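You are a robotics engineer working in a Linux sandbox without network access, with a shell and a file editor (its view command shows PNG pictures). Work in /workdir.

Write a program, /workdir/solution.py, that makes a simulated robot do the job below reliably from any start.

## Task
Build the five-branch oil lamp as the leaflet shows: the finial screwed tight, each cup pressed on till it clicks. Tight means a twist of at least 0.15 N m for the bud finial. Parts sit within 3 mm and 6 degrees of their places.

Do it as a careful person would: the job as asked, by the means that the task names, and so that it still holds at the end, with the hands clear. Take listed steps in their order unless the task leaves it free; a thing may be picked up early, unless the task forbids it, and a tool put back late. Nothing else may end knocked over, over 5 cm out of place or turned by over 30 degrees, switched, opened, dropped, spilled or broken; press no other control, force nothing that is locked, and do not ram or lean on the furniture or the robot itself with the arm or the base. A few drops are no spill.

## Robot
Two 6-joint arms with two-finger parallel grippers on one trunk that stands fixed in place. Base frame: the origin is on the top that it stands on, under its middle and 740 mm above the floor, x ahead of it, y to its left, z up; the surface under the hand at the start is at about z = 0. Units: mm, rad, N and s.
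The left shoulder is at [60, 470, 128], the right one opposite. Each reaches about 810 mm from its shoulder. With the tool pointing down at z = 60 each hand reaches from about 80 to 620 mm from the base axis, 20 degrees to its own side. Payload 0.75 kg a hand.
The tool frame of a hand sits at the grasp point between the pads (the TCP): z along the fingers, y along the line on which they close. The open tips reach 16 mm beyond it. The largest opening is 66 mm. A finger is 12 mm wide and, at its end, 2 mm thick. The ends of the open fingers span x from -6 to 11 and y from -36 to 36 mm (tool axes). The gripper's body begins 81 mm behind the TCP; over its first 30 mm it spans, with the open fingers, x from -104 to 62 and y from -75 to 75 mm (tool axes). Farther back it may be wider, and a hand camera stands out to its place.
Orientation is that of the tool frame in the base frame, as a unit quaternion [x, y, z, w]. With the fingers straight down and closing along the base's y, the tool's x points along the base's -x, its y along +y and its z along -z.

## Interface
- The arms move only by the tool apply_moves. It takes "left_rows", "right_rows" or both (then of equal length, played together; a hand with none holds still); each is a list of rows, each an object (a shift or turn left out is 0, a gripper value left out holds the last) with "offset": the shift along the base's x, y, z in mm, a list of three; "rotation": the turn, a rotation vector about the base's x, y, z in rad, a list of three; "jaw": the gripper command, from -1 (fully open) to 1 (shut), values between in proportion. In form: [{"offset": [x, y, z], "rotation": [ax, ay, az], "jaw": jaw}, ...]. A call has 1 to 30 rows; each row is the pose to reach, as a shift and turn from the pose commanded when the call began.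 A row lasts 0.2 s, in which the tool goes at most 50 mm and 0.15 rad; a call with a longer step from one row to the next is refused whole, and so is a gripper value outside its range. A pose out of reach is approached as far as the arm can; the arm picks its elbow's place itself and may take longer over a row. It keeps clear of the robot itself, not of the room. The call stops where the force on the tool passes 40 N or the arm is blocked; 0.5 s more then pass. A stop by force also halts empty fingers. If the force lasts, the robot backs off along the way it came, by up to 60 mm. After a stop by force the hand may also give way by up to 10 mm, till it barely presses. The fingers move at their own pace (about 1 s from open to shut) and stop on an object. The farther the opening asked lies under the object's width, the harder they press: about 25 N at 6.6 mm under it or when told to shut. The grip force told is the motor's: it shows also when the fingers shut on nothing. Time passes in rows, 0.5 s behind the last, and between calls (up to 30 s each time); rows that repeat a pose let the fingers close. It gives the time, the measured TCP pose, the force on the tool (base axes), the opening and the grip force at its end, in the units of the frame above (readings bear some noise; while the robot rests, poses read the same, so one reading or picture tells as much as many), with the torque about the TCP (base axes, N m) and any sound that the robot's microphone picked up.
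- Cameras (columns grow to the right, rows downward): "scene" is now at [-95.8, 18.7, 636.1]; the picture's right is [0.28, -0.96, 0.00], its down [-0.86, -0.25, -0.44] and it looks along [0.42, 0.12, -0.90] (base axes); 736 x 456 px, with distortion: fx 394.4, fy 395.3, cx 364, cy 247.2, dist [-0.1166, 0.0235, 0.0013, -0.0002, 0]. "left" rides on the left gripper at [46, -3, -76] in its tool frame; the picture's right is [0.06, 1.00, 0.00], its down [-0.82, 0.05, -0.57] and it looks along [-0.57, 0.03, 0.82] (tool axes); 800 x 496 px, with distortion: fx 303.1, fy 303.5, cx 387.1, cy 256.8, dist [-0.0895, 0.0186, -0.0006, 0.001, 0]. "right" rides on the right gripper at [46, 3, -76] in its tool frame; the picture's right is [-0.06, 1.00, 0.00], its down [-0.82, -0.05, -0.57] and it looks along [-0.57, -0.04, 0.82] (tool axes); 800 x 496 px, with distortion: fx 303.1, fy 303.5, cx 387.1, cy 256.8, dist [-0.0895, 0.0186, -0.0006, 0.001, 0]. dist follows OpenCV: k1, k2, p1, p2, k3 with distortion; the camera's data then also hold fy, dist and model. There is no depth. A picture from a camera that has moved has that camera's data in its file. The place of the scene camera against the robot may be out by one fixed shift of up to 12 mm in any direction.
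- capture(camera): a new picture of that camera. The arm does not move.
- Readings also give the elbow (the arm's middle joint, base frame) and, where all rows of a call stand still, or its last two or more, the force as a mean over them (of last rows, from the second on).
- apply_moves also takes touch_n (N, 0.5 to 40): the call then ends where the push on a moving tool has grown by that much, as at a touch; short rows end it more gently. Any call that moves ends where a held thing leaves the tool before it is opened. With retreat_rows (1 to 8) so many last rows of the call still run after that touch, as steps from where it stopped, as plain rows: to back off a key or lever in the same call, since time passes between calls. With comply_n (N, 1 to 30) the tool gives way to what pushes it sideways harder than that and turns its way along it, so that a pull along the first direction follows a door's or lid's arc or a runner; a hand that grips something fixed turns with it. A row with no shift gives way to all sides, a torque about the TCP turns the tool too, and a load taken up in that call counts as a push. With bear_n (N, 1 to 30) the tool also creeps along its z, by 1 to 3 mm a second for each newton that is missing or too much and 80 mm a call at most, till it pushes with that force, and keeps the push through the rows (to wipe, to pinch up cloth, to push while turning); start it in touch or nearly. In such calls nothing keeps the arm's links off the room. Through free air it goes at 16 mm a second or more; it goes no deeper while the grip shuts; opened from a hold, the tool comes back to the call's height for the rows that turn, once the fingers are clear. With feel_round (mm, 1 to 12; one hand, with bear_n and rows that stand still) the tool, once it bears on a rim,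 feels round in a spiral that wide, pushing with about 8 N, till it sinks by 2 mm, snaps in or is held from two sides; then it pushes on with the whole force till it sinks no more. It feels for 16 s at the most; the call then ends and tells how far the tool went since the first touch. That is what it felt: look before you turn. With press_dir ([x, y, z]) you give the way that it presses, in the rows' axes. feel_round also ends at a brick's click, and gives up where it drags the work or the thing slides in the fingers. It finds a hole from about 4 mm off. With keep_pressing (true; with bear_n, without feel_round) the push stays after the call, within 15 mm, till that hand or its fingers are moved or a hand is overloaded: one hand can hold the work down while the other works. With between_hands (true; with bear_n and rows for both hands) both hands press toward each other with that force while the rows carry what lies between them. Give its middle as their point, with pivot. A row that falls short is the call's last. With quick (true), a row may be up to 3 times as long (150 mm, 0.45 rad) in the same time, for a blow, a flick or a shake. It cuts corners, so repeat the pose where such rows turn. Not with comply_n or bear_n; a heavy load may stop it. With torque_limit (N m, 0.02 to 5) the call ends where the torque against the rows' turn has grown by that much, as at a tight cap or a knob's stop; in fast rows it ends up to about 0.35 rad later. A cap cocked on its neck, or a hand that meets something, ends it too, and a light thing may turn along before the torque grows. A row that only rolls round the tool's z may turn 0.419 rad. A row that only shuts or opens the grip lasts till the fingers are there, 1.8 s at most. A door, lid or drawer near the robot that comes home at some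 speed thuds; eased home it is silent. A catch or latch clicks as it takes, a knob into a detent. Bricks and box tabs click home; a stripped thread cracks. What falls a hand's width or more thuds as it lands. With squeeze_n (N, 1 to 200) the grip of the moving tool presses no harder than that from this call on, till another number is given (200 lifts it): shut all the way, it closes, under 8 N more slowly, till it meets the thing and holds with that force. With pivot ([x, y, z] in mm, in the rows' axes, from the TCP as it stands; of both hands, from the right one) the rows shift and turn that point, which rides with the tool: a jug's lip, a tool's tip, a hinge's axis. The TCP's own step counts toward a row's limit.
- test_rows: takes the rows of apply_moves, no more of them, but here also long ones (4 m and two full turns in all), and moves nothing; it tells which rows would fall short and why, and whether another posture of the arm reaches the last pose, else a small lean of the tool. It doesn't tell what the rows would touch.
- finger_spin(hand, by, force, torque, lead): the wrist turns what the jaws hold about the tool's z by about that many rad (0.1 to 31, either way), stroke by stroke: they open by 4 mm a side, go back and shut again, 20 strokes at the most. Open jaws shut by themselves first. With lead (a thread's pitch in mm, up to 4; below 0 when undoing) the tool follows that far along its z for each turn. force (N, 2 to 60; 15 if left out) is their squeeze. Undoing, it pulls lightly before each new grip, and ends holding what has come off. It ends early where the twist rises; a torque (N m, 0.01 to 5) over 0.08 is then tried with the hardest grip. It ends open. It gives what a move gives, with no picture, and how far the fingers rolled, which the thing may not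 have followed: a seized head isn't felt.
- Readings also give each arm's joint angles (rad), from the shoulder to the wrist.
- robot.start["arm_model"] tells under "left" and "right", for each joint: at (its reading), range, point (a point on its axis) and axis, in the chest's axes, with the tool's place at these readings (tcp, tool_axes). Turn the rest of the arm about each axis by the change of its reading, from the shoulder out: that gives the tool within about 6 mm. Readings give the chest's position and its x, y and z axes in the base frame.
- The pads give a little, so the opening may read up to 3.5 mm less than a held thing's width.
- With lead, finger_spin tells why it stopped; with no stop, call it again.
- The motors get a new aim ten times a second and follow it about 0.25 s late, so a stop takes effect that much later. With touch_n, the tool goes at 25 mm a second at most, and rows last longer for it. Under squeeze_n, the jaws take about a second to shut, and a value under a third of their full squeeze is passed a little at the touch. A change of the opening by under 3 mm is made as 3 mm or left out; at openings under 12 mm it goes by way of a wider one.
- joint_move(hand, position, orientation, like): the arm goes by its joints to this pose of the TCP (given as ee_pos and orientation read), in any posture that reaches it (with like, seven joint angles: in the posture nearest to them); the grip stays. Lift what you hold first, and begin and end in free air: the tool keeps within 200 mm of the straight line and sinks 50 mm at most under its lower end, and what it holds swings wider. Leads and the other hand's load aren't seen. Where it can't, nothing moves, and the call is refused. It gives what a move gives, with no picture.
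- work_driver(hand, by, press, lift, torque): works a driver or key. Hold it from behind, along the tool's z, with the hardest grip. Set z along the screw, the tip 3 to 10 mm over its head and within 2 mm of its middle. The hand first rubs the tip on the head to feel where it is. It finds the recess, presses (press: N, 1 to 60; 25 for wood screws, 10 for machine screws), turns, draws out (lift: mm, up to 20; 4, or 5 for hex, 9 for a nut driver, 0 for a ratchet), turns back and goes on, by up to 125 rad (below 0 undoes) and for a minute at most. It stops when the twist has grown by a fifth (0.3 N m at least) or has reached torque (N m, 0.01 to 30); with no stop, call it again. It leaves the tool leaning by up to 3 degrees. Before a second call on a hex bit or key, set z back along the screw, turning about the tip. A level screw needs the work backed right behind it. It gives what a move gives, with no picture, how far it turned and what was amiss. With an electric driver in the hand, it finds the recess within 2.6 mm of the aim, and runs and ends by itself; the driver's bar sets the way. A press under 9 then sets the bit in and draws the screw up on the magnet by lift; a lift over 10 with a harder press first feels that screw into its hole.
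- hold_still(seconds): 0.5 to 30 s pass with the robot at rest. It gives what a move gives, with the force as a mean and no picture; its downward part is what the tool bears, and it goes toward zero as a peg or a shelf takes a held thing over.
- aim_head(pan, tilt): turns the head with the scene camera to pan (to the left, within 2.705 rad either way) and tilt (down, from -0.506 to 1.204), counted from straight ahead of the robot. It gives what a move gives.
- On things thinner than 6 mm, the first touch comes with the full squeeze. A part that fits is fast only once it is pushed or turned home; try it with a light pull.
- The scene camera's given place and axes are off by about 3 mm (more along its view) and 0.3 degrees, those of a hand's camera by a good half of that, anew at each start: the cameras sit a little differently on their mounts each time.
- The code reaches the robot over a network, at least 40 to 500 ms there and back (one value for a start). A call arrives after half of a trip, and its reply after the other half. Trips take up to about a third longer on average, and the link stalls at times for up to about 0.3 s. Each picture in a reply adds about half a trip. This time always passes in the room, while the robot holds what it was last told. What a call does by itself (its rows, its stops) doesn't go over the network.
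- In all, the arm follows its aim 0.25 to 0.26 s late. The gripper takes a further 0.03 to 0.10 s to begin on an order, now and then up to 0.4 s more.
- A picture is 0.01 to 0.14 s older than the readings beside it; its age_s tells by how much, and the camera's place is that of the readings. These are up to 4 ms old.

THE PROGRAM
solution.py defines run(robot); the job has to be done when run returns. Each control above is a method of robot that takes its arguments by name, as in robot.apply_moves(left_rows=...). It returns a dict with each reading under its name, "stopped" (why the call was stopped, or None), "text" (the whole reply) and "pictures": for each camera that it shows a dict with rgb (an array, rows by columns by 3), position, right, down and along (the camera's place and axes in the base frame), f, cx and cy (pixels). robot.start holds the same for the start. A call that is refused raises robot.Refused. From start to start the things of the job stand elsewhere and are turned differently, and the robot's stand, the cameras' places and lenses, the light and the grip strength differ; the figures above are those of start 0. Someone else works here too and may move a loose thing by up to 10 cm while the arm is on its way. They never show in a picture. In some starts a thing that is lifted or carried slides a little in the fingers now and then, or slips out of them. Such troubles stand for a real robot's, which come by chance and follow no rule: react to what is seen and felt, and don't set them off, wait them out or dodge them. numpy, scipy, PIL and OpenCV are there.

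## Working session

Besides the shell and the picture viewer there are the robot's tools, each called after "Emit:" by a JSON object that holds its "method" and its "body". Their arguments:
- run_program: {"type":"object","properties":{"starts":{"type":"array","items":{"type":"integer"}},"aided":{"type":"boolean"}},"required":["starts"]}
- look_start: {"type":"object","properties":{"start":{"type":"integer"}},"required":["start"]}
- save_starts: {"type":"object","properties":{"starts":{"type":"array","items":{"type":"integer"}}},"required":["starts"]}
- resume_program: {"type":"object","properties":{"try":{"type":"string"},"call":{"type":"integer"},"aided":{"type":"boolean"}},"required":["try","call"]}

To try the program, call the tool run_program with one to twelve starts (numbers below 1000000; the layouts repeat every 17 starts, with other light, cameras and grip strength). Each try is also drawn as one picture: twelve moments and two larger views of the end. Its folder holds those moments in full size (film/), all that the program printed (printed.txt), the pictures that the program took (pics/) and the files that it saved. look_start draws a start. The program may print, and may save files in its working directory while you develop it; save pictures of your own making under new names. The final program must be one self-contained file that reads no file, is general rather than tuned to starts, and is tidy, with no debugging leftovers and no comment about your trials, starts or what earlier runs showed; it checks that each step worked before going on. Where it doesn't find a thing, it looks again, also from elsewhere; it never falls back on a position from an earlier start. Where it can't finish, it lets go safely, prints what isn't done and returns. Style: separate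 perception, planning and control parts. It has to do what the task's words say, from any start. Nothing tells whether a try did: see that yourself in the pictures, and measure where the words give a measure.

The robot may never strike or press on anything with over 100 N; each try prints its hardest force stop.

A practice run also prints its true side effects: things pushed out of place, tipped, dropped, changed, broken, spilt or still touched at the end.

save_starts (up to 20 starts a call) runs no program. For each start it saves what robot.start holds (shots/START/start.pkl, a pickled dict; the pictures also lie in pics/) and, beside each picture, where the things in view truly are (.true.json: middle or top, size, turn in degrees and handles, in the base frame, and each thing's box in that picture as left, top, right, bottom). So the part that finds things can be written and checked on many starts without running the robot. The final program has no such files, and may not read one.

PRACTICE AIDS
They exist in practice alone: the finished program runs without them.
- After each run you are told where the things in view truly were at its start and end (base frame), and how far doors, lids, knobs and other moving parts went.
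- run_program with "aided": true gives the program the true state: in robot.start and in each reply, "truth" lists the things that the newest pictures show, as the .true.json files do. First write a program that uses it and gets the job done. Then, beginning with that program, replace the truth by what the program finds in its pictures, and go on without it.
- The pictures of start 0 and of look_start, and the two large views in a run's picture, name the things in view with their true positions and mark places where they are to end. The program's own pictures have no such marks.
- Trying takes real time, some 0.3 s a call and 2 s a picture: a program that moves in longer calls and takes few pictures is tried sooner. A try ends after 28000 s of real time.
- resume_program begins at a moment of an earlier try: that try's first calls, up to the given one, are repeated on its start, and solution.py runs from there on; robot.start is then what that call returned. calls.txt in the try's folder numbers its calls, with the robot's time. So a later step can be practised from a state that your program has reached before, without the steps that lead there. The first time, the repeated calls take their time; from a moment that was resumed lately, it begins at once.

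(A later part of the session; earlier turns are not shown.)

View /workdir/tmp/a.png

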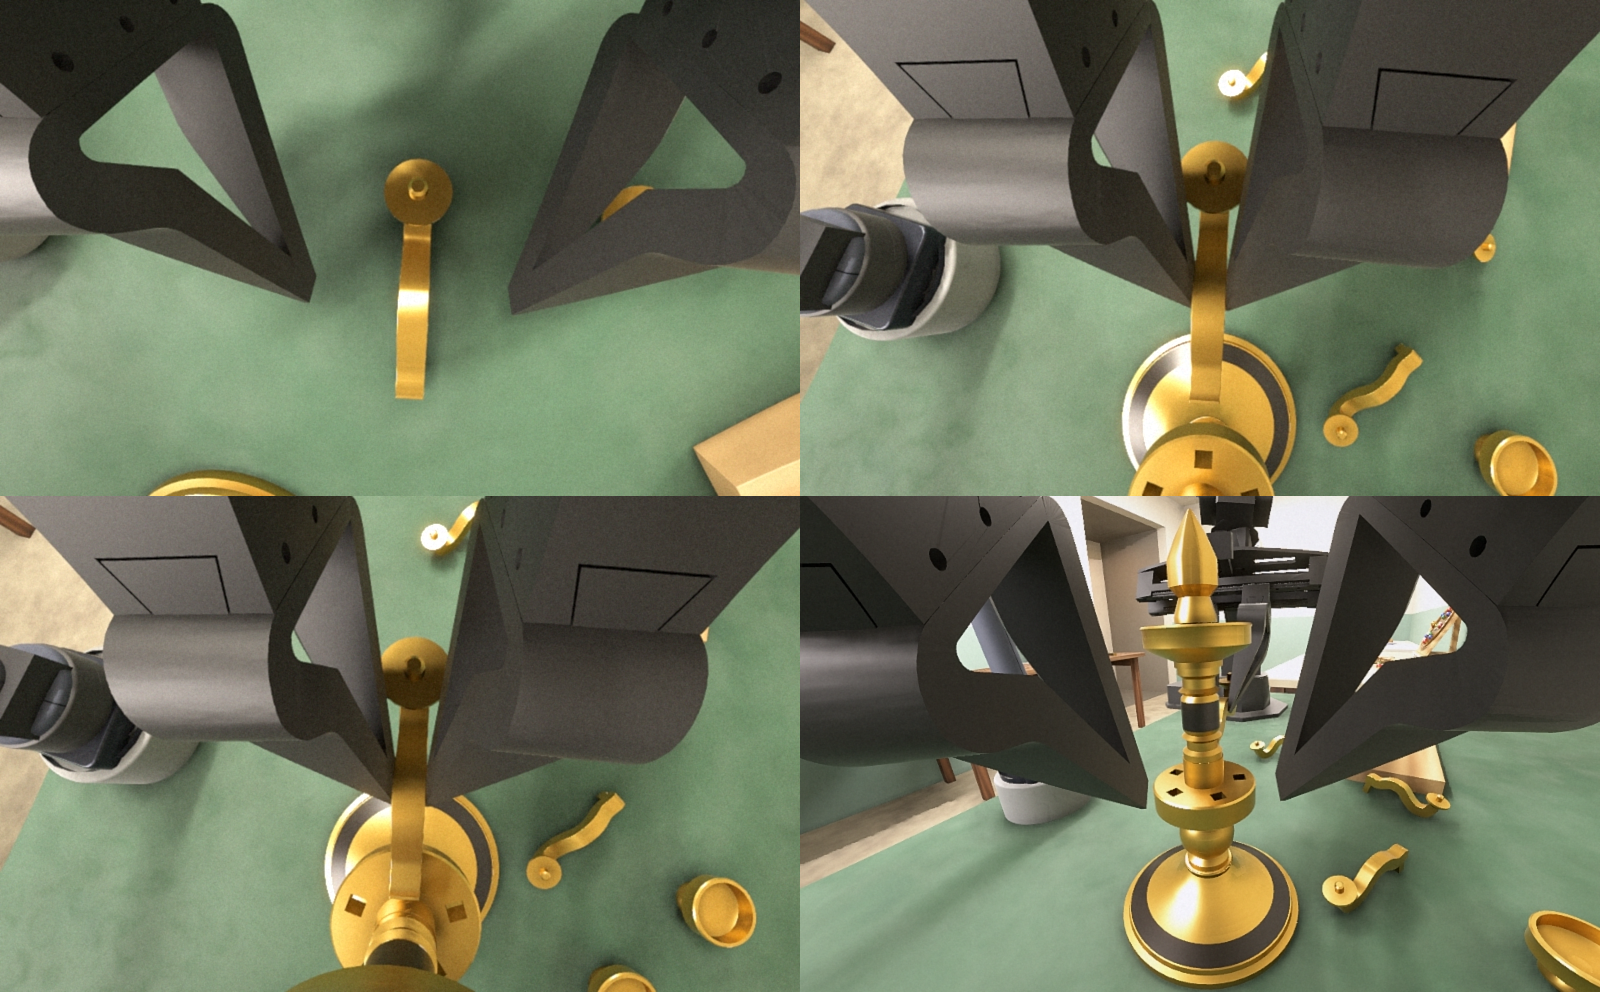

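```bash
cd /workdir; ls; ls src dev runs; wc -l src/* dev/*.py; cat src/10_geometry.py src/20_solids.py
```

```text
dev
pics
runs
shots
solution.py
src
start0
tmp
dev:
__pycache__
arm1.py
cal1.py
cal2.py
cal3.py
cal4.py
core.py
exp.py
ident.py
ident2.py
ident3.py
ident4.py
lib0.py
models0.py
mont.py
rect.py
shapeba.py
v0.py

runs:
002_start6
003_start6
004_start6
005_start6
006_start11
006_start3
006_start6
007_start6
008_start6
009_start6
010_start6
011_start6
012_start6
013_start6
014_start6

src:
10_geometry.py
20_solids.py
30_parts.py
40_vision.py
  101 src/10_geometry.py
  262 src/20_solids.py
   52 src/30_parts.py
  259 src/40_vision.py
   71 dev/arm1.py
   21 dev/cal1.py
   11 dev/cal2.py
   13 dev/cal3.py
   24 dev/cal4.py
   24 dev/core.py
   64 dev/exp.py
   28 dev/ident.py
   17 dev/ident2.py
   17 dev/ident3.py
   14 dev/ident4.py
   52 dev/lib0.py
   12 dev/models0.py
   10 dev/mont.py
   31 dev/rect.py
  116 dev/shapeba.py
   12 dev/v0.py
 1211 total
import cv2
import numpy as np
from scipy.spatial import ConvexHull
from scipy.spatial.transform import Rotation

# ======================================================================================
# Geometry: poses are 4 x 4 matrices; twists are (shift, rotation vector). mm and rad.
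# ======================================================================================

UP = np.array([0.0, 0.0, 1.0])
norm = np.linalg.norm


def unit(v):
    return v / np.maximum(norm(v, axis=-1, keepdims=True), 1e-9)


def wrap(angle):
    return (angle + np.pi) % (2 * np.pi) - np.pi


def heading(v):
    return np.arctan2(v[1], v[0])


def from_twist(twist):
    pose = np.eye(4)
    pose[:3, :3] = cv2.Rodrigues(np.array(twist[3:], float))[0]
    pose[:3, 3] = twist[:3]
    return pose


def to_twist(pose):
    return np.r_[pose[:3, 3], Rotation.from_matrix(pose[:3, :3]).as_rotvec()]


def shift(x=0.0, y=0.0, z=0.0):
    return from_twist([x, y, z, 0, 0, 0])


def turn(x=0.0, y=0.0, z=0.0):
    return from_twist([0, 0, 0, x, y, z])


def inverse(pose):
    result = np.eye(4)
    result[:3, :3] = pose[:3, :3].T
    result[:3, 3] = -pose[:3, 3] @ pose[:3, :3]
    return result


def apply(pose, points):
    return np.asarray(points, float) @ pose[:3, :3].T + pose[:3, 3]


def difference(goal, pose):
    """The shift and the turn, both in base axes, that lead from pose to goal."""
    return np.r_[goal[:3, 3] - pose[:3, 3], to_twist(goal @ inverse(pose))[3:]]


def displaced(pose, step):
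    """The pose after a shift and a turn about its own origin, both in base axes."""
    result = from_twist(step)
    result[:3, :3] = result[:3, :3] @ pose[:3, :3]
    result[:3, 3] += pose[:3, 3]
    return result


def lean(pose):
    return np.arccos(np.clip(pose[2, 2], -1, 1))


def adjoint(pose):
    """Carries twists from the pose's own frame into the frame that it is given in."""
    axes = pose[:3, :3]
    return np.block([[axes, np.cross(pose[:3, 3], axes.T).T], [np.zeros((3, 3)), axes]])


class Frame:
    """A pose that may ride on another frame."""

    def __init__(self, pose, parent=None):
        self.pose, self.parent = pose, parent

    @property
    def world(self):
        return self.pose if self.parent is None else self.parent.world @ self.pose

    def chain(self):
        return [self] + ([] if self.parent is None else self.parent.chain())

    def attach(self, parent, world=None):
        world = self.world if world is None else world
        self.pose = world if parent is None else inverse(parent.world) @ world
        self.parent = parent

    def doubt(self, shifts, turns, about=None):
        """Columns of twists, one standard deviation each, along the axes of a world pose."""
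        sigma = np.r_[np.broadcast_to(shifts, 3), np.broadcast_to(turns, 3)]
        columns = np.diag(sigma)[:, sigma > 0]
        return columns if about is None else adjoint(inverse(self.world) @ about) @ columns
# ======================================================================================
# Shapes: what the parts look like and what room they take
# ======================================================================================

PLAIN, BRASS, DARK = range(3)  # edge kinds: any contrast, brass outline, dark on its outer side
CREASE = np.cos(np.radians(38))


class Solid:
    """A body made from a flat, counter-clockwise outline."""

    CELL, BORDER = 0.25, 2.0

    def __init__(self, outline, dark=(), brass=True):
        self.outline = np.array(outline, float)
        self.brass = brass
        self.sides = np.roll(self.outline, -1, 0) - self.outline
        self.normals = unit(self.sides[:, ::-1] * [1, -1])
        self.before = np.roll(self.normals, 1, 0)
        self.convex = (self.before * self.sides).sum(1) < 0
        self.sharp = (self.before * self.normals).sum(1) < CREASE
        self.dark = np.isin(np.arange(len(self.outline)), dark)
        self.low, self.high = self.outline.min(0), self.outline.max(0)
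        cells = (self.outline - self.low + self.BORDER) / self.CELL
        size = np.int32(cells.max(0) + self.BORDER / self.CELL) + 2
        inside = cv2.fillPoly(np.zeros(size[::-1], np.uint8), [np.int32(cells * 16)], 1, shift=4)
        self.field = self.CELL * (cv2.distanceTransform(1 - inside, cv2.DIST_L2, 5)
                                  - cv2.distanceTransform(inside, cv2.DIST_L2, 5) + inside)

    def flat_distance(self, a, b):
        near_a, near_b = (np.clip(v, low - self.BORDER, high + self.BORDER)
                          for v, low, high in zip((a, b), self.low, self.high))
        column, row = (np.int32((v - low + self.BORDER) / self.CELL + 0.5)
                       for v, low in zip((near_a, near_b), self.low))
        return self.field[row, column] + np.hypot(a - near_a, b - near_b)

    def along_sides(self, spacing):
        """Evenly spaced points of the outline and the side that each lies on."""
        ends = np.cumsum(norm(self.sides, axis=1))
        way = np.arange(min(spacing, ends[-1]) / 2, ends[-1], spacing)
        side = np.searchsorted(ends, way)
        corners = self.outline[side] + self.sides[side]
        return corners - unit(self.sides[side]) * (ends[side] - way)[:, None], side

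    def corner_edges(self, eye, points, tangents, first, second, sharp, convex, shade):
        """Of edges between two faces, those that can show: points, tangents, outsides, kinds."""
        front = [((eye - points) * n).sum(1) > 0 for n in (first, second)]
        contour = (front[0] != front[1]) & convex
        keep = contour | (front[0] & front[1] & (sharp | (shade != 0)))
        outside = np.where(front[0][:, None], np.cross(first, tangents), np.cross(tangents, second))
        border = ~contour & (shade != 0)
        outside[border] *= shade[border, None]
        kinds = np.where(border, DARK, np.where(contour & self.brass & (shade == 0), BRASS, PLAIN))
        return points[keep], tangents[keep], outside[keep], kinds[keep]


class Lathe(Solid):
    """An outline of (radius, z) turned about the upright axis through (x, 0)."""

    def __init__(self, outline, x=0.0, **looks):
        super().__init__(outline, **looks)
        self.centre = np.array([x, 0.0, 0.0])
        radius = self.high[0]
        self.box = self.centre + [[-radius, -radius, self.low[1]], [radius, radius, self.high[1]]]

    def distance(self, points):
        radius = np.hypot(points[..., 0] - self.centre[0], points[..., 1])
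        return self.flat_distance(np.maximum(radius, 1.0), points[..., 2])

    @staticmethod
    def spun(flat, angles):
        return np.c_[flat[:, 0] * np.cos(angles), flat[:, 0] * np.sin(angles), flat[:, 1]]

    @staticmethod
    def rings(radii, spacing):
        counts = np.int32(np.ceil(np.pi * radii / spacing)) * 2
        angles = np.concatenate([np.linspace(0, 2 * np.pi, n, endpoint=False) for n in counts])
        return np.repeat(np.arange(len(radii)), counts), angles

    def surface(self, spacing):
        flat = np.r_[self.along_sides(spacing)[0], self.outline[self.sharp & self.convex]]
        ring, angles = self.rings(flat[:, 0], spacing)
        return self.spun(flat[ring], angles) + self.centre

    def edges(self, eye, spacing):
        ring, angles = self.rings(self.outline[:, 0], spacing)
        shade = np.int32(self.dark) - np.roll(self.dark, 1)
        found = [self.corner_edges(
            eye, self.spun(self.outline[ring], angles) + self.centre,
            np.c_[-np.sin(angles), np.cos(angles), 0 * angles],
            self.spun(self.before[ring], angles), self.spun(self.normals[ring], angles),
            self.sharp[ring], self.convex[ring], shade[ring])]
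        flat, side = self.along_sides(spacing)
        eye = eye - self.centre
        across, upward = self.normals[side].T
        grazing = (flat[:, 0] - upward * (eye[2] - flat[:, 1]) / np.maximum(across, 1e-6)) \
            / max(norm(eye[:2]), 1e-6)
        keep = (across > 0.05) & (abs(grazing) < 0.95)
        flat, side = flat[keep], side[keep]
        for sign in (-1, 1):
            angles = heading(eye) + sign * np.arccos(grazing[keep])
            found.append((self.spun(flat, angles) + self.centre,
                          self.spun(unit(self.sides[side]), angles),
                          self.spun(self.normals[side], angles),
                          np.where(self.brass & ~self.dark[side], BRASS, PLAIN)))
        return found


class Faceted(Lathe):
    """A turned outline that is cut into flat facets."""

    def __init__(self, outline, facets):
        super().__init__(outline)
        self.facets = facets

    def distance(self, points):
        return super().distance(points) + 0.7

    def edges(self, eye, spacing):
        half = np.pi / self.facets
        flat, side = self.along_sides(spacing)
        counts = np.int32(np.ceil(2 * half * self.outline[:, 0] / spacing))
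        ring = np.repeat(np.arange(len(counts)), counts)
        share = np.concatenate([(np.arange(n) + 0.5) / max(n, 1) for n in counts])[:, None]
        never, found = np.zeros(len(side), bool), []
        for angle in 2 * half * np.arange(self.facets):
            ridge, middle = np.full(len(side), angle), np.full(len(ring), angle + half)
            found.append(self.corner_edges(
                eye, self.spun(flat, ridge), -self.spun(unit(self.sides[side]), ridge),
                self.spun(self.normals[side], ridge - half), self.spun(self.normals[side], ridge + half),
                never, ~never, 0 * side))
            ends = [self.spun(self.outline[ring], middle + sign * half) for sign in (-1, 1)]
            found.append(self.corner_edges(
                eye, ends[0] + share * (ends[1] - ends[0]), unit(ends[1] - ends[0]),
                self.spun(self.before[ring], middle), self.spun(self.normals[ring], middle),
                self.sharp[ring], self.convex[ring], 0 * ring))
        return found


class Prism(Solid):
    """An outline of (x, z) drawn out to both sides along y."""

    def __init__(self, outline, half, **looks):
        super().__init__(outline, **looks)
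        self.half = half
        self.box = np.array([[self.low[0], -half, self.low[1]], [self.high[0], half, self.high[1]]])

    def distance(self, points):
        flat = self.flat_distance(points[..., 0], points[..., 2])
        deep = abs(points[..., 1]) - self.half
        return np.where((flat > 0) & (deep > 0), np.hypot(flat, deep), np.maximum(flat, deep))

    @staticmethod
    def raised(flat, y=0.0):
        return np.c_[flat[:, 0], np.broadcast_to(y, len(flat)), flat[:, 1]]

    def surface(self, spacing):
        flat = np.r_[self.along_sides(spacing)[0], self.outline[self.sharp & self.convex]]
        layers = np.linspace(-self.half, self.half, int(2 * self.half / spacing) + 2)
        return np.concatenate([self.raised(flat, y) for y in layers])

    def edges(self, eye, spacing):
        flat, side = self.along_sides(spacing)
        every, found = np.ones(len(side), bool), []
        for sign in (-1, 1):
            wall, face = self.raised(self.normals[side]), self.raised(0 * flat, sign)
            found.append(self.corner_edges(eye, self.raised(flat, sign * self.half),
                                           np.cross(face, wall), wall, face, every, every, 0 * side))
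        count = int(np.ceil(2 * self.half / spacing))
        corner = np.repeat(np.arange(len(self.outline)), count)
        y = np.tile(((np.arange(count) + 0.5) * 2 / count - 1) * self.half, len(self.outline))
        found.append(self.corner_edges(
            eye, self.raised(self.outline[corner], y), self.raised(0 * self.outline[corner], 1),
            self.raised(self.before[corner]), self.raised(self.normals[corner]),
            self.sharp[corner], self.convex[corner], 0 * corner))
        return found


class Hull:
    """A convex body that takes room and blocks the sight but is not looked for."""

    def __init__(self, *layers):
        """Each layer is a rectangle: (x from, x to, y from, y to, z)."""
        corners = np.array([(x, y, layer[4]) for layer in layers for x in layer[:2] for y in layer[2:4]], float)
        hull = ConvexHull(corners)
        self.planes = np.unique(hull.equations.round(6), axis=0)
        self.triangles = corners[hull.simplices]
        self.box = np.array([corners.min(0), corners.max(0)])

    def distance(self, points):
        return (points @ self.planes[:, :3].T + self.planes[:, 3]).max(-1)

    def surface(self, spacing):
        n = int(2 * norm(self.box[1] - self.box[0]) / spacing)
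        shares = np.array([(i, j, n - i - j) for i in range(n + 1) for j in range(n + 1 - i)]) / n
        points = (shares @ self.triangles).reshape(-1, 3)
        points = points[np.argsort(-norm(points - self.box.mean(0), axis=1))]
        return points[np.unique(np.round(points / spacing), axis=0, return_index=True)[1]]


class Shape:
    """Solids, and the dark mouths of square sockets in a face that looks up."""

    def __init__(self, name, solids, sockets=(), socket_size=(0.0, 0.0), spacing=5.0):
        self.name, self.solids = name, solids
        self.sockets, self.socket_size = sockets, socket_size
        self.points = np.concatenate([solid.surface(spacing) for solid in solids])
        self.low, self.high = self.points.min(0), self.points.max(0)
        self.middle = (self.low + self.high) / 2
        self.radius = norm(self.points - self.middle, axis=1).max()

    def distance(self, points):
        return np.min([solid.distance(points) for solid in self.solids], axis=0)

    def edges(self, eye, spacing):
        found = [edges for solid in self.solids for edges in solid.edges(eye, spacing)]
        count = int(np.ceil(1.5 * max(self.socket_size) / spacing))
        rim = np.c_[np.full(count, 0.5), np.linspace(-0.45, 0.45, count + 2)[1:-1], np.zeros(count)]
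        for socket in self.sockets:
            if eye[2] > socket[2, 3]:
                for quarter in range(4):
                    side = socket @ turn(z=quarter * np.pi / 2)
                    size = np.r_[np.roll(self.socket_size, quarter), 0]
                    found.append((apply(side, rim * size), np.tile(side[:3, 1], (count, 1)),
                                  np.tile(-side[:3, 0], (count, 1)), np.full(count, DARK)))
        return [np.concatenate(column) for column in zip(*found)]

    def hides(self, eye, points, margin=-0.3):
        """Which of the lines of sight from the eye to the points pass through the shape."""
        hidden = np.zeros(len(points), bool)
        rays = unit(eye - points)
        rays[rays == 0] = 1e-9
        for solid in self.solids:
            box = solid.box + [[-margin], [margin]]
            cuts = (box[:, None] - points) / rays
            near = np.maximum(cuts.min(0).max(1), 0)
            far = np.minimum(cuts.max(0).min(1), norm(eye - points, axis=1))
            hit = np.flatnonzero((far > near) & ~hidden)
            if len(hit):
                steps = np.linspace(near[hit], far[hit], min(int((far - near)[hit].max()) + 3, 48)).T
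                samples = points[hit, None] + steps[..., None] * rays[hit, None]
                hidden[hit] = solid.distance(samples).min(1) < margin
        return hidden


class Body(Frame):
    """A shape at a pose."""

    def __init__(self, shape, pose, parent=None):
        super().__init__(pose, parent)
        self.shape = shape

    @property
    def middle(self):
        return apply(self.world, self.shape.middle)

    @property
    def points(self):
        return apply(self.world, self.shape.points)

    def distance(self, points):
        return self.shape.distance(apply(inverse(self.world), points))
```

```bash
cd /workdir; cat src/30_parts.py src/40_vision.py
```

```text
# ======================================================================================
# The lamp's parts and the robot's hand
# ======================================================================================

ROD_TOP = 200.0
TENON_LENGTH = 13.0
PIN_X, PIN_SEAT, PIN_TOP = 66.0, 27.3, 33.3
SOCKETS = [turn(z=2 * np.pi * k / 5) @ shift(21.5, 0, 15.1) for k in range(5)]

FOOT = Shape("lamp foot", [
    Lathe([(0, 0), (62, 0), (62, 4.9), (57.8, 5.9), (56.8, 7.9), (56, 9.6), (44.7, 14), (27.1, 23.8),
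           (17.4, 32.1), (15.2, 35.9), (16.5, 38.5), (16.5, 39.6), (0, 39.6)], dark=[5]),
    Lathe([(0, 39.6), (3, 39.6), (3, ROD_TOP - 1), (2, ROD_TOP), (0, ROD_TOP)], brass=False)])
BULB = Shape("bulb stem", [
    Lathe([(3.3, 0), (14, 0), (14, 3.8), (10.3, 6.8), (15.2, 12.9), (17.5, 17.1), (18, 22), (17.1, 27.9),
           (14.2, 32.7), (10.4, 37.1), (14, 40.1), (14, 44), (4.1, 44), (3.3, 43.1)], dark=[13])])
HUB = Shape("five-hole hub", [
    Lathe([(3.2, 0), (30, 0), (31, 1), (31, 13.8), (30, 15.1), (12, 15.1), (12, 31), (3.2, 31)], dark=[7])],
    sockets=SOCKETS, socket_size=(7.2, 7.2))
BANDED = Shape("banded stem", [
    Lathe([(3.3, 0), (11.5, 0), (11.5, 4), (9, 6), (9, 11), (11.5, 13), (10.6, 15.5), (10.6, 18), (10.6, 34),
           (10.6, 36.5), (11.5, 39), (9, 41), (9, 46), (11.5, 48), (11.5, 52), (4.1, 52), (3.3, 51)],
          dark=[7, 16])])
BOWL = Shape("top bowl", [
    Lathe([(3.2, 0), (11, 0), (11, 2), (9, 4), (27.8, 10.5), (27.8, 19.2), (28.5, 19.3), (28.2, 20.9),
           (25.9, 20.9), (25.9, 13.1), (8, 10.2), (8, 22), (3.2, 22)], dark=[12])])
FINIAL = Shape("bud finial", [
    Lathe([(0, 0), (11, 0), (8.1, 12.1), (0, 12.1)]),
    Faceted([(0, 12.1), (8.2, 12.1), (13, 16.9), (12.9, 29.6), (1, 52), (0, 52)], facets=8)])
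CUP = Shape("wick cup", [
    Lathe([(0, 0), (11.7, 0), (11.7, 1.4), (8, 6.9), (20.9, 14.8), (20.9, 24.4), (21.5, 24.6), (20.9, 26),
           (18.8, 26), (18.8, 17.1), (0, 12)])])
BRANCH = Shape("scroll branch", [
    Prism([(-5, 0), (6.9, 0), (10.9, 1.3), (15, 3.7), (19, 7), (22.8, 9.9), (28, 11.4), (33.2, 10.3),
           (38.2, 6.5), (43.3, 3.6), (48.2, 1.6), (53, 0.8), (57.9, 1.4), (62.8, 3.4), (67, 6.6), (69.7, 11.9),
           (70.9, 18), (70.9, 22.6), (61.1, 22.6), (61.1, 18.2), (59.9, 13.9), (57.3, 11.5), (53.2, 10.5),
           (48.1, 12.1), (43.1, 15.1), (38.3, 18.5), (33.2, 20.8), (27.9, 21), (22.9, 20.3), (17.6, 18.4),
           (12.8, 14.9), (9.2, 11.6), (5.7, 10), (-1.5, 10), (-5, 7.6)], half=5.0),
    Prism([(-3.35, -TENON_LENGTH), (3.35, -TENON_LENGTH), (3.35, 0), (-3.35, 0)], half=3.35),
    Lathe([(0, 21.1), (6, 21.1), (11, 25.2), (11, PIN_SEAT), (3, PIN_SEAT), (3, PIN_TOP - 1), (2, PIN_TOP),
           (0, PIN_TOP)], x=PIN_X)])


def finger_shape(side):
    """One finger with its carriage, in the tool frame as it stands when the hand is shut."""
    blade = [(-2.5, 7.5, 0, 2, 16), (-16, 21, 2.5, 22, -25), (-27, 32, 4.5, 30, -58)]
    carriage = [(20, 27, 7, 28, -40), (20, 37, 7, 31, -50), (-20, 36, 7, 31, -60), (-20, 28, 7, 31, -80)]
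    return Shape("finger", [Hull(*[(a, b, side * c, side * d, z) for a, b, c, d, z in layers])
                            for layers in (blade, carriage)])


FINGERS = {side: finger_shape(side) for side in (-1, 1)}
# ======================================================================================
# Perception, part 1: fitting shapes to the edges in pictures
# ======================================================================================


def sample(image, columns, rows):
    return cv2.remap(image, np.float32(columns), np.float32(rows), cv2.INTER_LINEAR,
                     borderMode=cv2.BORDER_REPLICATE)


def saturate(value, knee):
    return value ** 2 / (value ** 2 + knee ** 2)


def camera_pose(picture):
    pose = shift(*picture["position"])
    axes = np.array([picture["right"], picture["down"], picture["along"]]).T
    pose[:3, :3] = Rotation.from_matrix(axes).as_matrix()
    return pose


class View(Frame):
    """A picture and the pose of its camera. Screens are bodies that only block the sight."""

    def __init__(self, picture, pose, parent=None):
        super().__init__(pose, parent)
        self.focal = np.array([picture["f"], picture.get("fy", picture["f"])])
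        self.centre = np.array([picture["cx"], picture["cy"]])
        self.distortion = np.array(picture.get("dist", np.zeros(5)), float)
        self.rgb = np.asarray(picture["rgb"])
        self.size = np.array(self.rgb.shape[1::-1])
        self.screens = []
        red, green, blue = cv2.split(cv2.GaussianBlur(np.float32(self.rgb), (0, 0), 0.55))
        chroma = cv2.GaussianBlur(red - (green + blue) / 2, (0, 0), 0.6)
        luma = 0.3 * red + 0.59 * green + 0.11 * blue
        glare = 0.25 * np.clip((red - 235) / 18, 0, 1)
        warmth = np.clip(2 * chroma / (red + green + blue + 20) + glare, -0.05, 0.3)
        self.channels = cv2.merge([luma, chroma, warmth])
        self.slopes = {}

    def to_pixels(self, local):
        k1, k2, p1, p2, k3 = self.distortion
        x, y = np.moveaxis(local[..., :2] / np.maximum(local[..., 2:], 1.0), -1, 0)
        r2 = np.minimum(x * x + y * y, 4.0)
        radial = 1 + r2 * (k1 + r2 * (k2 + r2 * k3))
        bent = np.stack([x * radial + 2 * p1 * x * y + p2 * (r2 + 2 * x * x),
                         y * radial + p1 * (r2 + 2 * y * y) + 2 * p2 * x * y], -1)
        return bent * self.focal + self.centre

    def project(self, points):
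        return self.to_pixels(apply(inverse(self.world), points))

    def shows(self, points, border=4):
        local = apply(inverse(self.world), points)
        pixels = self.to_pixels(local)
        inside = ((pixels > border) & (pixels < self.size - 1 - border)).all(-1)
        return inside & (local[..., 2] > 0.4 * norm(local, axis=-1))

    def rays(self, pixels):
        matrix = np.array([[self.focal[0], 0, self.centre[0]], [0, self.focal[1], self.centre[1]], [0, 0, 1]])
        flat = cv2.undistortPoints(np.float64(pixels).reshape(-1, 1, 2), matrix, self.distortion)[:, 0]
        return np.c_[flat, np.ones(len(flat))] @ self.world[:3, :3].T

    def on_level(self, pixels, z):
        eye, rays = self.world[:3, 3], self.rays(pixels)
        return eye + rays * ((z - eye[2]) / np.minimum(rays[:, 2:], -1e-3))

    def slope(self, blur):
        """Gradients of log brightness and of warmth, scaled to the height of a step."""
        if blur not in self.slopes:
            image = cv2.merge([np.log(self.channels[..., 0] + 20), self.channels[..., 2]])
            image = cv2.GaussianBlur(image, (0, 0), blur)
            gain = 2.5 * np.hypot(blur, 1) / 8
            self.slopes[blur] = np.dstack([cv2.Sobel(image, cv2.CV_32F, dx, 1 - dx, scale=gain) for dx in (1, 0)])
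        return self.slopes[blur]

    def hidden(self, points, bodies):
        eye = self.world[:3, 3]
        hidden = np.zeros(len(points), bool)
        rays = unit(points - eye)
        for body in list(bodies) + self.screens:
            toward = body.middle - eye
            near = np.flatnonzero(~hidden & (norm(np.cross(rays, toward), axis=1) < body.shape.radius + 3))
            if len(near):
                back = inverse(body.world)
                margin = 1.2 if body in self.screens else -0.3
                hidden[near] = body.shape.hides(apply(back, eye), apply(back, points[near]), margin)
        return hidden


class Outline:
    """The pieces of edge by which one body should show in one view."""

    SPACING = 3.0

    def __init__(self, view, body, scenery):
        self.view, self.body = view, body
        eye = apply(inverse(body.world), view.world[:3, 3])
        spacing = max(self.SPACING * norm(eye - body.shape.middle) / view.focal[0], 0.7)
        points, tangents, outsides, kinds = body.shape.edges(eye, spacing)
        world = apply(body.world, points)
        pixels = view.project(world)
        along, outward = (view.project(apply(body.world, points + 0.1 * v)) - pixels for v in (tangents, outsides))
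        normals = unit(along)[:, ::-1] * [1, -1]
        normals *= np.where((normals * outward).sum(1) < 0, -1, 1)[:, None]
        lengths = np.minimum(norm(along, axis=1) * 10 * spacing / self.SPACING, 1.5)
        keep = np.flatnonzero(view.shows(world) & (lengths > 0.15))
        keep = keep[~view.hidden(world[keep], scenery)]
        self.points, self.normals, self.kinds, self.lengths = points[keep], normals[keep], kinds[keep], lengths[keep]
        self.targets = self.trust = None

    def pixels(self):
        return self.view.project(apply(self.body.world, self.points))

    def motion(self, unknowns):
        """How the pixels move with each unknown: an array of pieces x 2 x unknowns."""
        world = apply(self.body.world, self.points)
        flow = np.moveaxis(self.view.project(world[:, None] + 0.01 * np.eye(3))
                           - self.view.project(world)[:, None], 1, 2) / 0.01
        blocks = []
        for frame, doubt in unknowns:
            sign = (frame in self.body.chain()) - (frame in self.view.chain())
            if sign:
                pose = frame.world
                local = flow @ pose[:3, :3]
                lever = apply(inverse(pose), world)[:, None]
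                blocks.append(sign * np.concatenate([local, np.cross(lever, local)], 2) @ doubt)
            else:
                blocks.append(np.zeros((len(world), 2, doubt.shape[1])))
        return np.concatenate(blocks, 2)

    def match(self, reach):
        """Picks for each piece the likeliest edge of the picture along its normal."""
        pixels = self.pixels()
        offsets = np.arange(-2 * reach - 2.5, 2 * reach + 2.6, 0.5)
        line = pixels[:, None] + offsets[:, None] * self.normals[:, None]
        aside = (self.normals[:, ::-1] * [1, -1])[:, None]
        profile = sum(sample(self.view.channels, *np.moveaxis(line + k * aside, -1, 0)) for k in (-1, 0, 1)) / 3
        slope = profile[:, 5:-3] - profile[:, 3:-5]
        strength = np.hypot(slope[..., 0], 1.3 * slope[..., 1])
        level = (profile[:, 8:, 0] + profile[:, :-8, 0]) / 2 + 20
        quality = saturate(strength / level, 0.07)
        cooling = np.clip((profile[:, :-8, 2] - profile[:, 8:, 2]) / 0.14, 0, 1)
        kinds, offsets = self.kinds[:, None], offsets[4:-4]
        quality *= np.where(kinds == BRASS, 0.35 + 0.65 * cooling, np.where(kinds == DARK, slope[..., 0] < 0, 0.6))
        peak = np.zeros(strength.shape, bool)
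        peak[:, 1:-1] = (strength[:, 1:-1] > strength[:, :-2]) & (strength[:, 1:-1] >= strength[:, 2:])
        quality *= peak
        best = np.clip((quality * np.exp(-0.5 * (offsets / reach) ** 2)).argmax(1), 1, len(offsets) - 2)
        piece = np.arange(len(best))
        before, at, after = (strength[piece, best + k] for k in (-1, 0, 1))
        fine = np.clip(0.25 * (after - before) / np.maximum(2 * at - before - after, 1e-6), -0.25, 0.25)
        self.targets = pixels + (offsets[best] + fine)[:, None] * self.normals
        self.trust = quality[piece, best]

    def misses(self):
        return ((self.targets - self.pixels()) * self.normals).sum(1)

    def confirmed(self):
        """The length of outline, in pieces, that lies on edges of the picture."""
        return (self.lengths * np.minimum(self.trust / 0.15, 1) * (abs(self.misses()) < 1.0)).sum()

    def scores(self, pixels, pieces, blur):
        """How well each of many placings (rows of pixels) of the given pieces meets edges."""
        slope = sample(self.view.slope(blur), pixels[..., 0], pixels[..., 1])
        normals, kinds = np.float32(self.normals[pieces]), self.kinds[pieces]
        light = slope[..., 0] * normals[:, 0] + slope[..., 2] * normals[:, 1]
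        warm = np.maximum(-slope[..., 1] * normals[:, 0] - slope[..., 3] * normals[:, 1], 0)
        light = np.where(kinds == DARK, np.maximum(-light, 0), abs(light))
        lengths = self.lengths[pieces]
        return (light / (light + 0.3)) @ (lengths * np.where(kinds == DARK, 1.3, 0.45)) \
            + (warm / (warm + 0.15)) @ (lengths * (kinds == BRASS))


class Fit:
    """Moves the unknown frames, within their doubts, till the bodies lie on the pictures' edges."""

    PIXEL_NOISE = 0.9

    def __init__(self, views, bodies, unknowns, scenery=()):
        self.views, self.bodies, self.unknowns = views, list(bodies), list(unknowns)
        self.scenery = self.bodies + [body for body in scenery if body not in self.bodies]
        self.origins = [frame.pose for frame, _ in self.unknowns]
        self.bounds = np.cumsum([0] + [doubt.shape[1] for _, doubt in self.unknowns])
        self.state = np.zeros(self.bounds[-1])
        self.information = np.eye(len(self.state))
        self.outlines = []

    def place(self, state):
        self.state = state
        for (frame, doubt), origin, first in zip(self.unknowns, self.origins, self.bounds):
            frame.pose = origin @ from_twist(doubt @ state[first:first + doubt.shape[1]])

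    def undo(self):
        self.place(0 * self.state)

    def draw(self):
        outlines = [Outline(view, body, self.scenery) for view in self.views for body in self.bodies
                    if view.shows(body.points[::7]).any()]
        self.outlines = [outline for outline in outlines if len(outline.points) > 3]

    def search(self, tries=900, pieces=260):
        """A coarse random search over the doubts that narrows round the best placings."""
        self.draw()
        if not self.outlines:
            return self
        random = np.random.default_rng(0)
        share = min(1.0, pieces / sum(len(outline.points) for outline in self.outlines))
        picks = [random.permutation(len(o.points))[:max(int(share * len(o.points)), 2)] for o in self.outlines]
        bases = [np.float32(o.pixels()[pick]) for o, pick in zip(self.outlines, picks)]
        motions = [np.float32(o.motion(self.unknowns)[pick]) for o, pick in zip(self.outlines, picks)]
        flat = np.concatenate(motions).reshape(-1, len(self.state))
        moved = max(np.count_nonzero(abs(flat).sum(1)) / 2, 1)
        power, axes = np.linalg.eigh(flat.T @ flat / moved)
        pixels_per_sigma = np.sqrt(np.maximum(power, 1e-9))
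        best = np.zeros((1, len(self.state)))
        for blur, scatter, count, kept in ((4, 1e9, tries, 24), (4, 4, 400, 16), (2, 2.5, 400, 10),
                                           (2, 1.5, 300, 6), (1, 0.9, 300, 4), (1, 0.5, 200, 1)):
            if pixels_per_sigma.max() < 0.6 * blur:
                continue
            noise = random.normal(size=(count, len(self.state))) * np.minimum(scatter / pixels_per_sigma, 1.2)
            steps = np.r_[best, 0 * best[:1], best[np.arange(count) % len(best)]
                          + noise * (pixels_per_sigma > 0.4 * blur) @ axes.T]
            score = -0.35 * ((self.state + steps) ** 2).sum(1)
            for outline, pick, base, motion in zip(self.outlines, picks, bases, motions):
                pixels = base + (np.float32(steps) @ motion.reshape(-1, len(self.state)).T).reshape(len(steps), -1, 2)
                score = score + outline.scores(pixels, pick, blur)
            best = steps[np.argsort(-score)[:kept]]
        self.place(self.state + best[0])
        return self

    def refine(self, reaches=((3.0, 2.0), (1.5, 1.0))):
        """Robust least squares on matched edges; the outlines are redrawn for each group."""
        for group in reaches:
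            self.draw()
            if not self.outlines:
                break
            rows = np.concatenate([np.einsum("na,nak->nk", o.normals, o.motion(self.unknowns)) for o in self.outlines])
            for reach in group:
                for outline in self.outlines:
                    outline.match(reach)
                misses = np.concatenate([o.misses() for o in self.outlines])
                trust = np.concatenate([o.trust * o.lengths for o in self.outlines]) / self.PIXEL_NOISE ** 2
                step = 0 * self.state
                for scale in (0.8, 0.5, 0.4, 0.4):
                    weights = trust / (1 + ((misses - rows @ step) / (scale * reach)) ** 2)
                    self.information = rows.T @ (rows * weights[:, None]) + np.eye(len(step))
                    step = np.linalg.solve(self.information, rows.T @ (weights * misses) - self.state)
                self.place(self.state + step)
        return self

    def solve(self, **search):
        return self.search(**search).refine()

    def support(self, body=None, view=None):
        """The share of the expected outline that was found, and its length in pieces."""
        chosen = [o for o in self.outlines if body in (None, o.body) and view in (None, o.view)]
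        found = sum(outline.confirmed() for outline in chosen)
        return found / max(sum(outline.lengths.sum() for outline in chosen), 1.0), found
```

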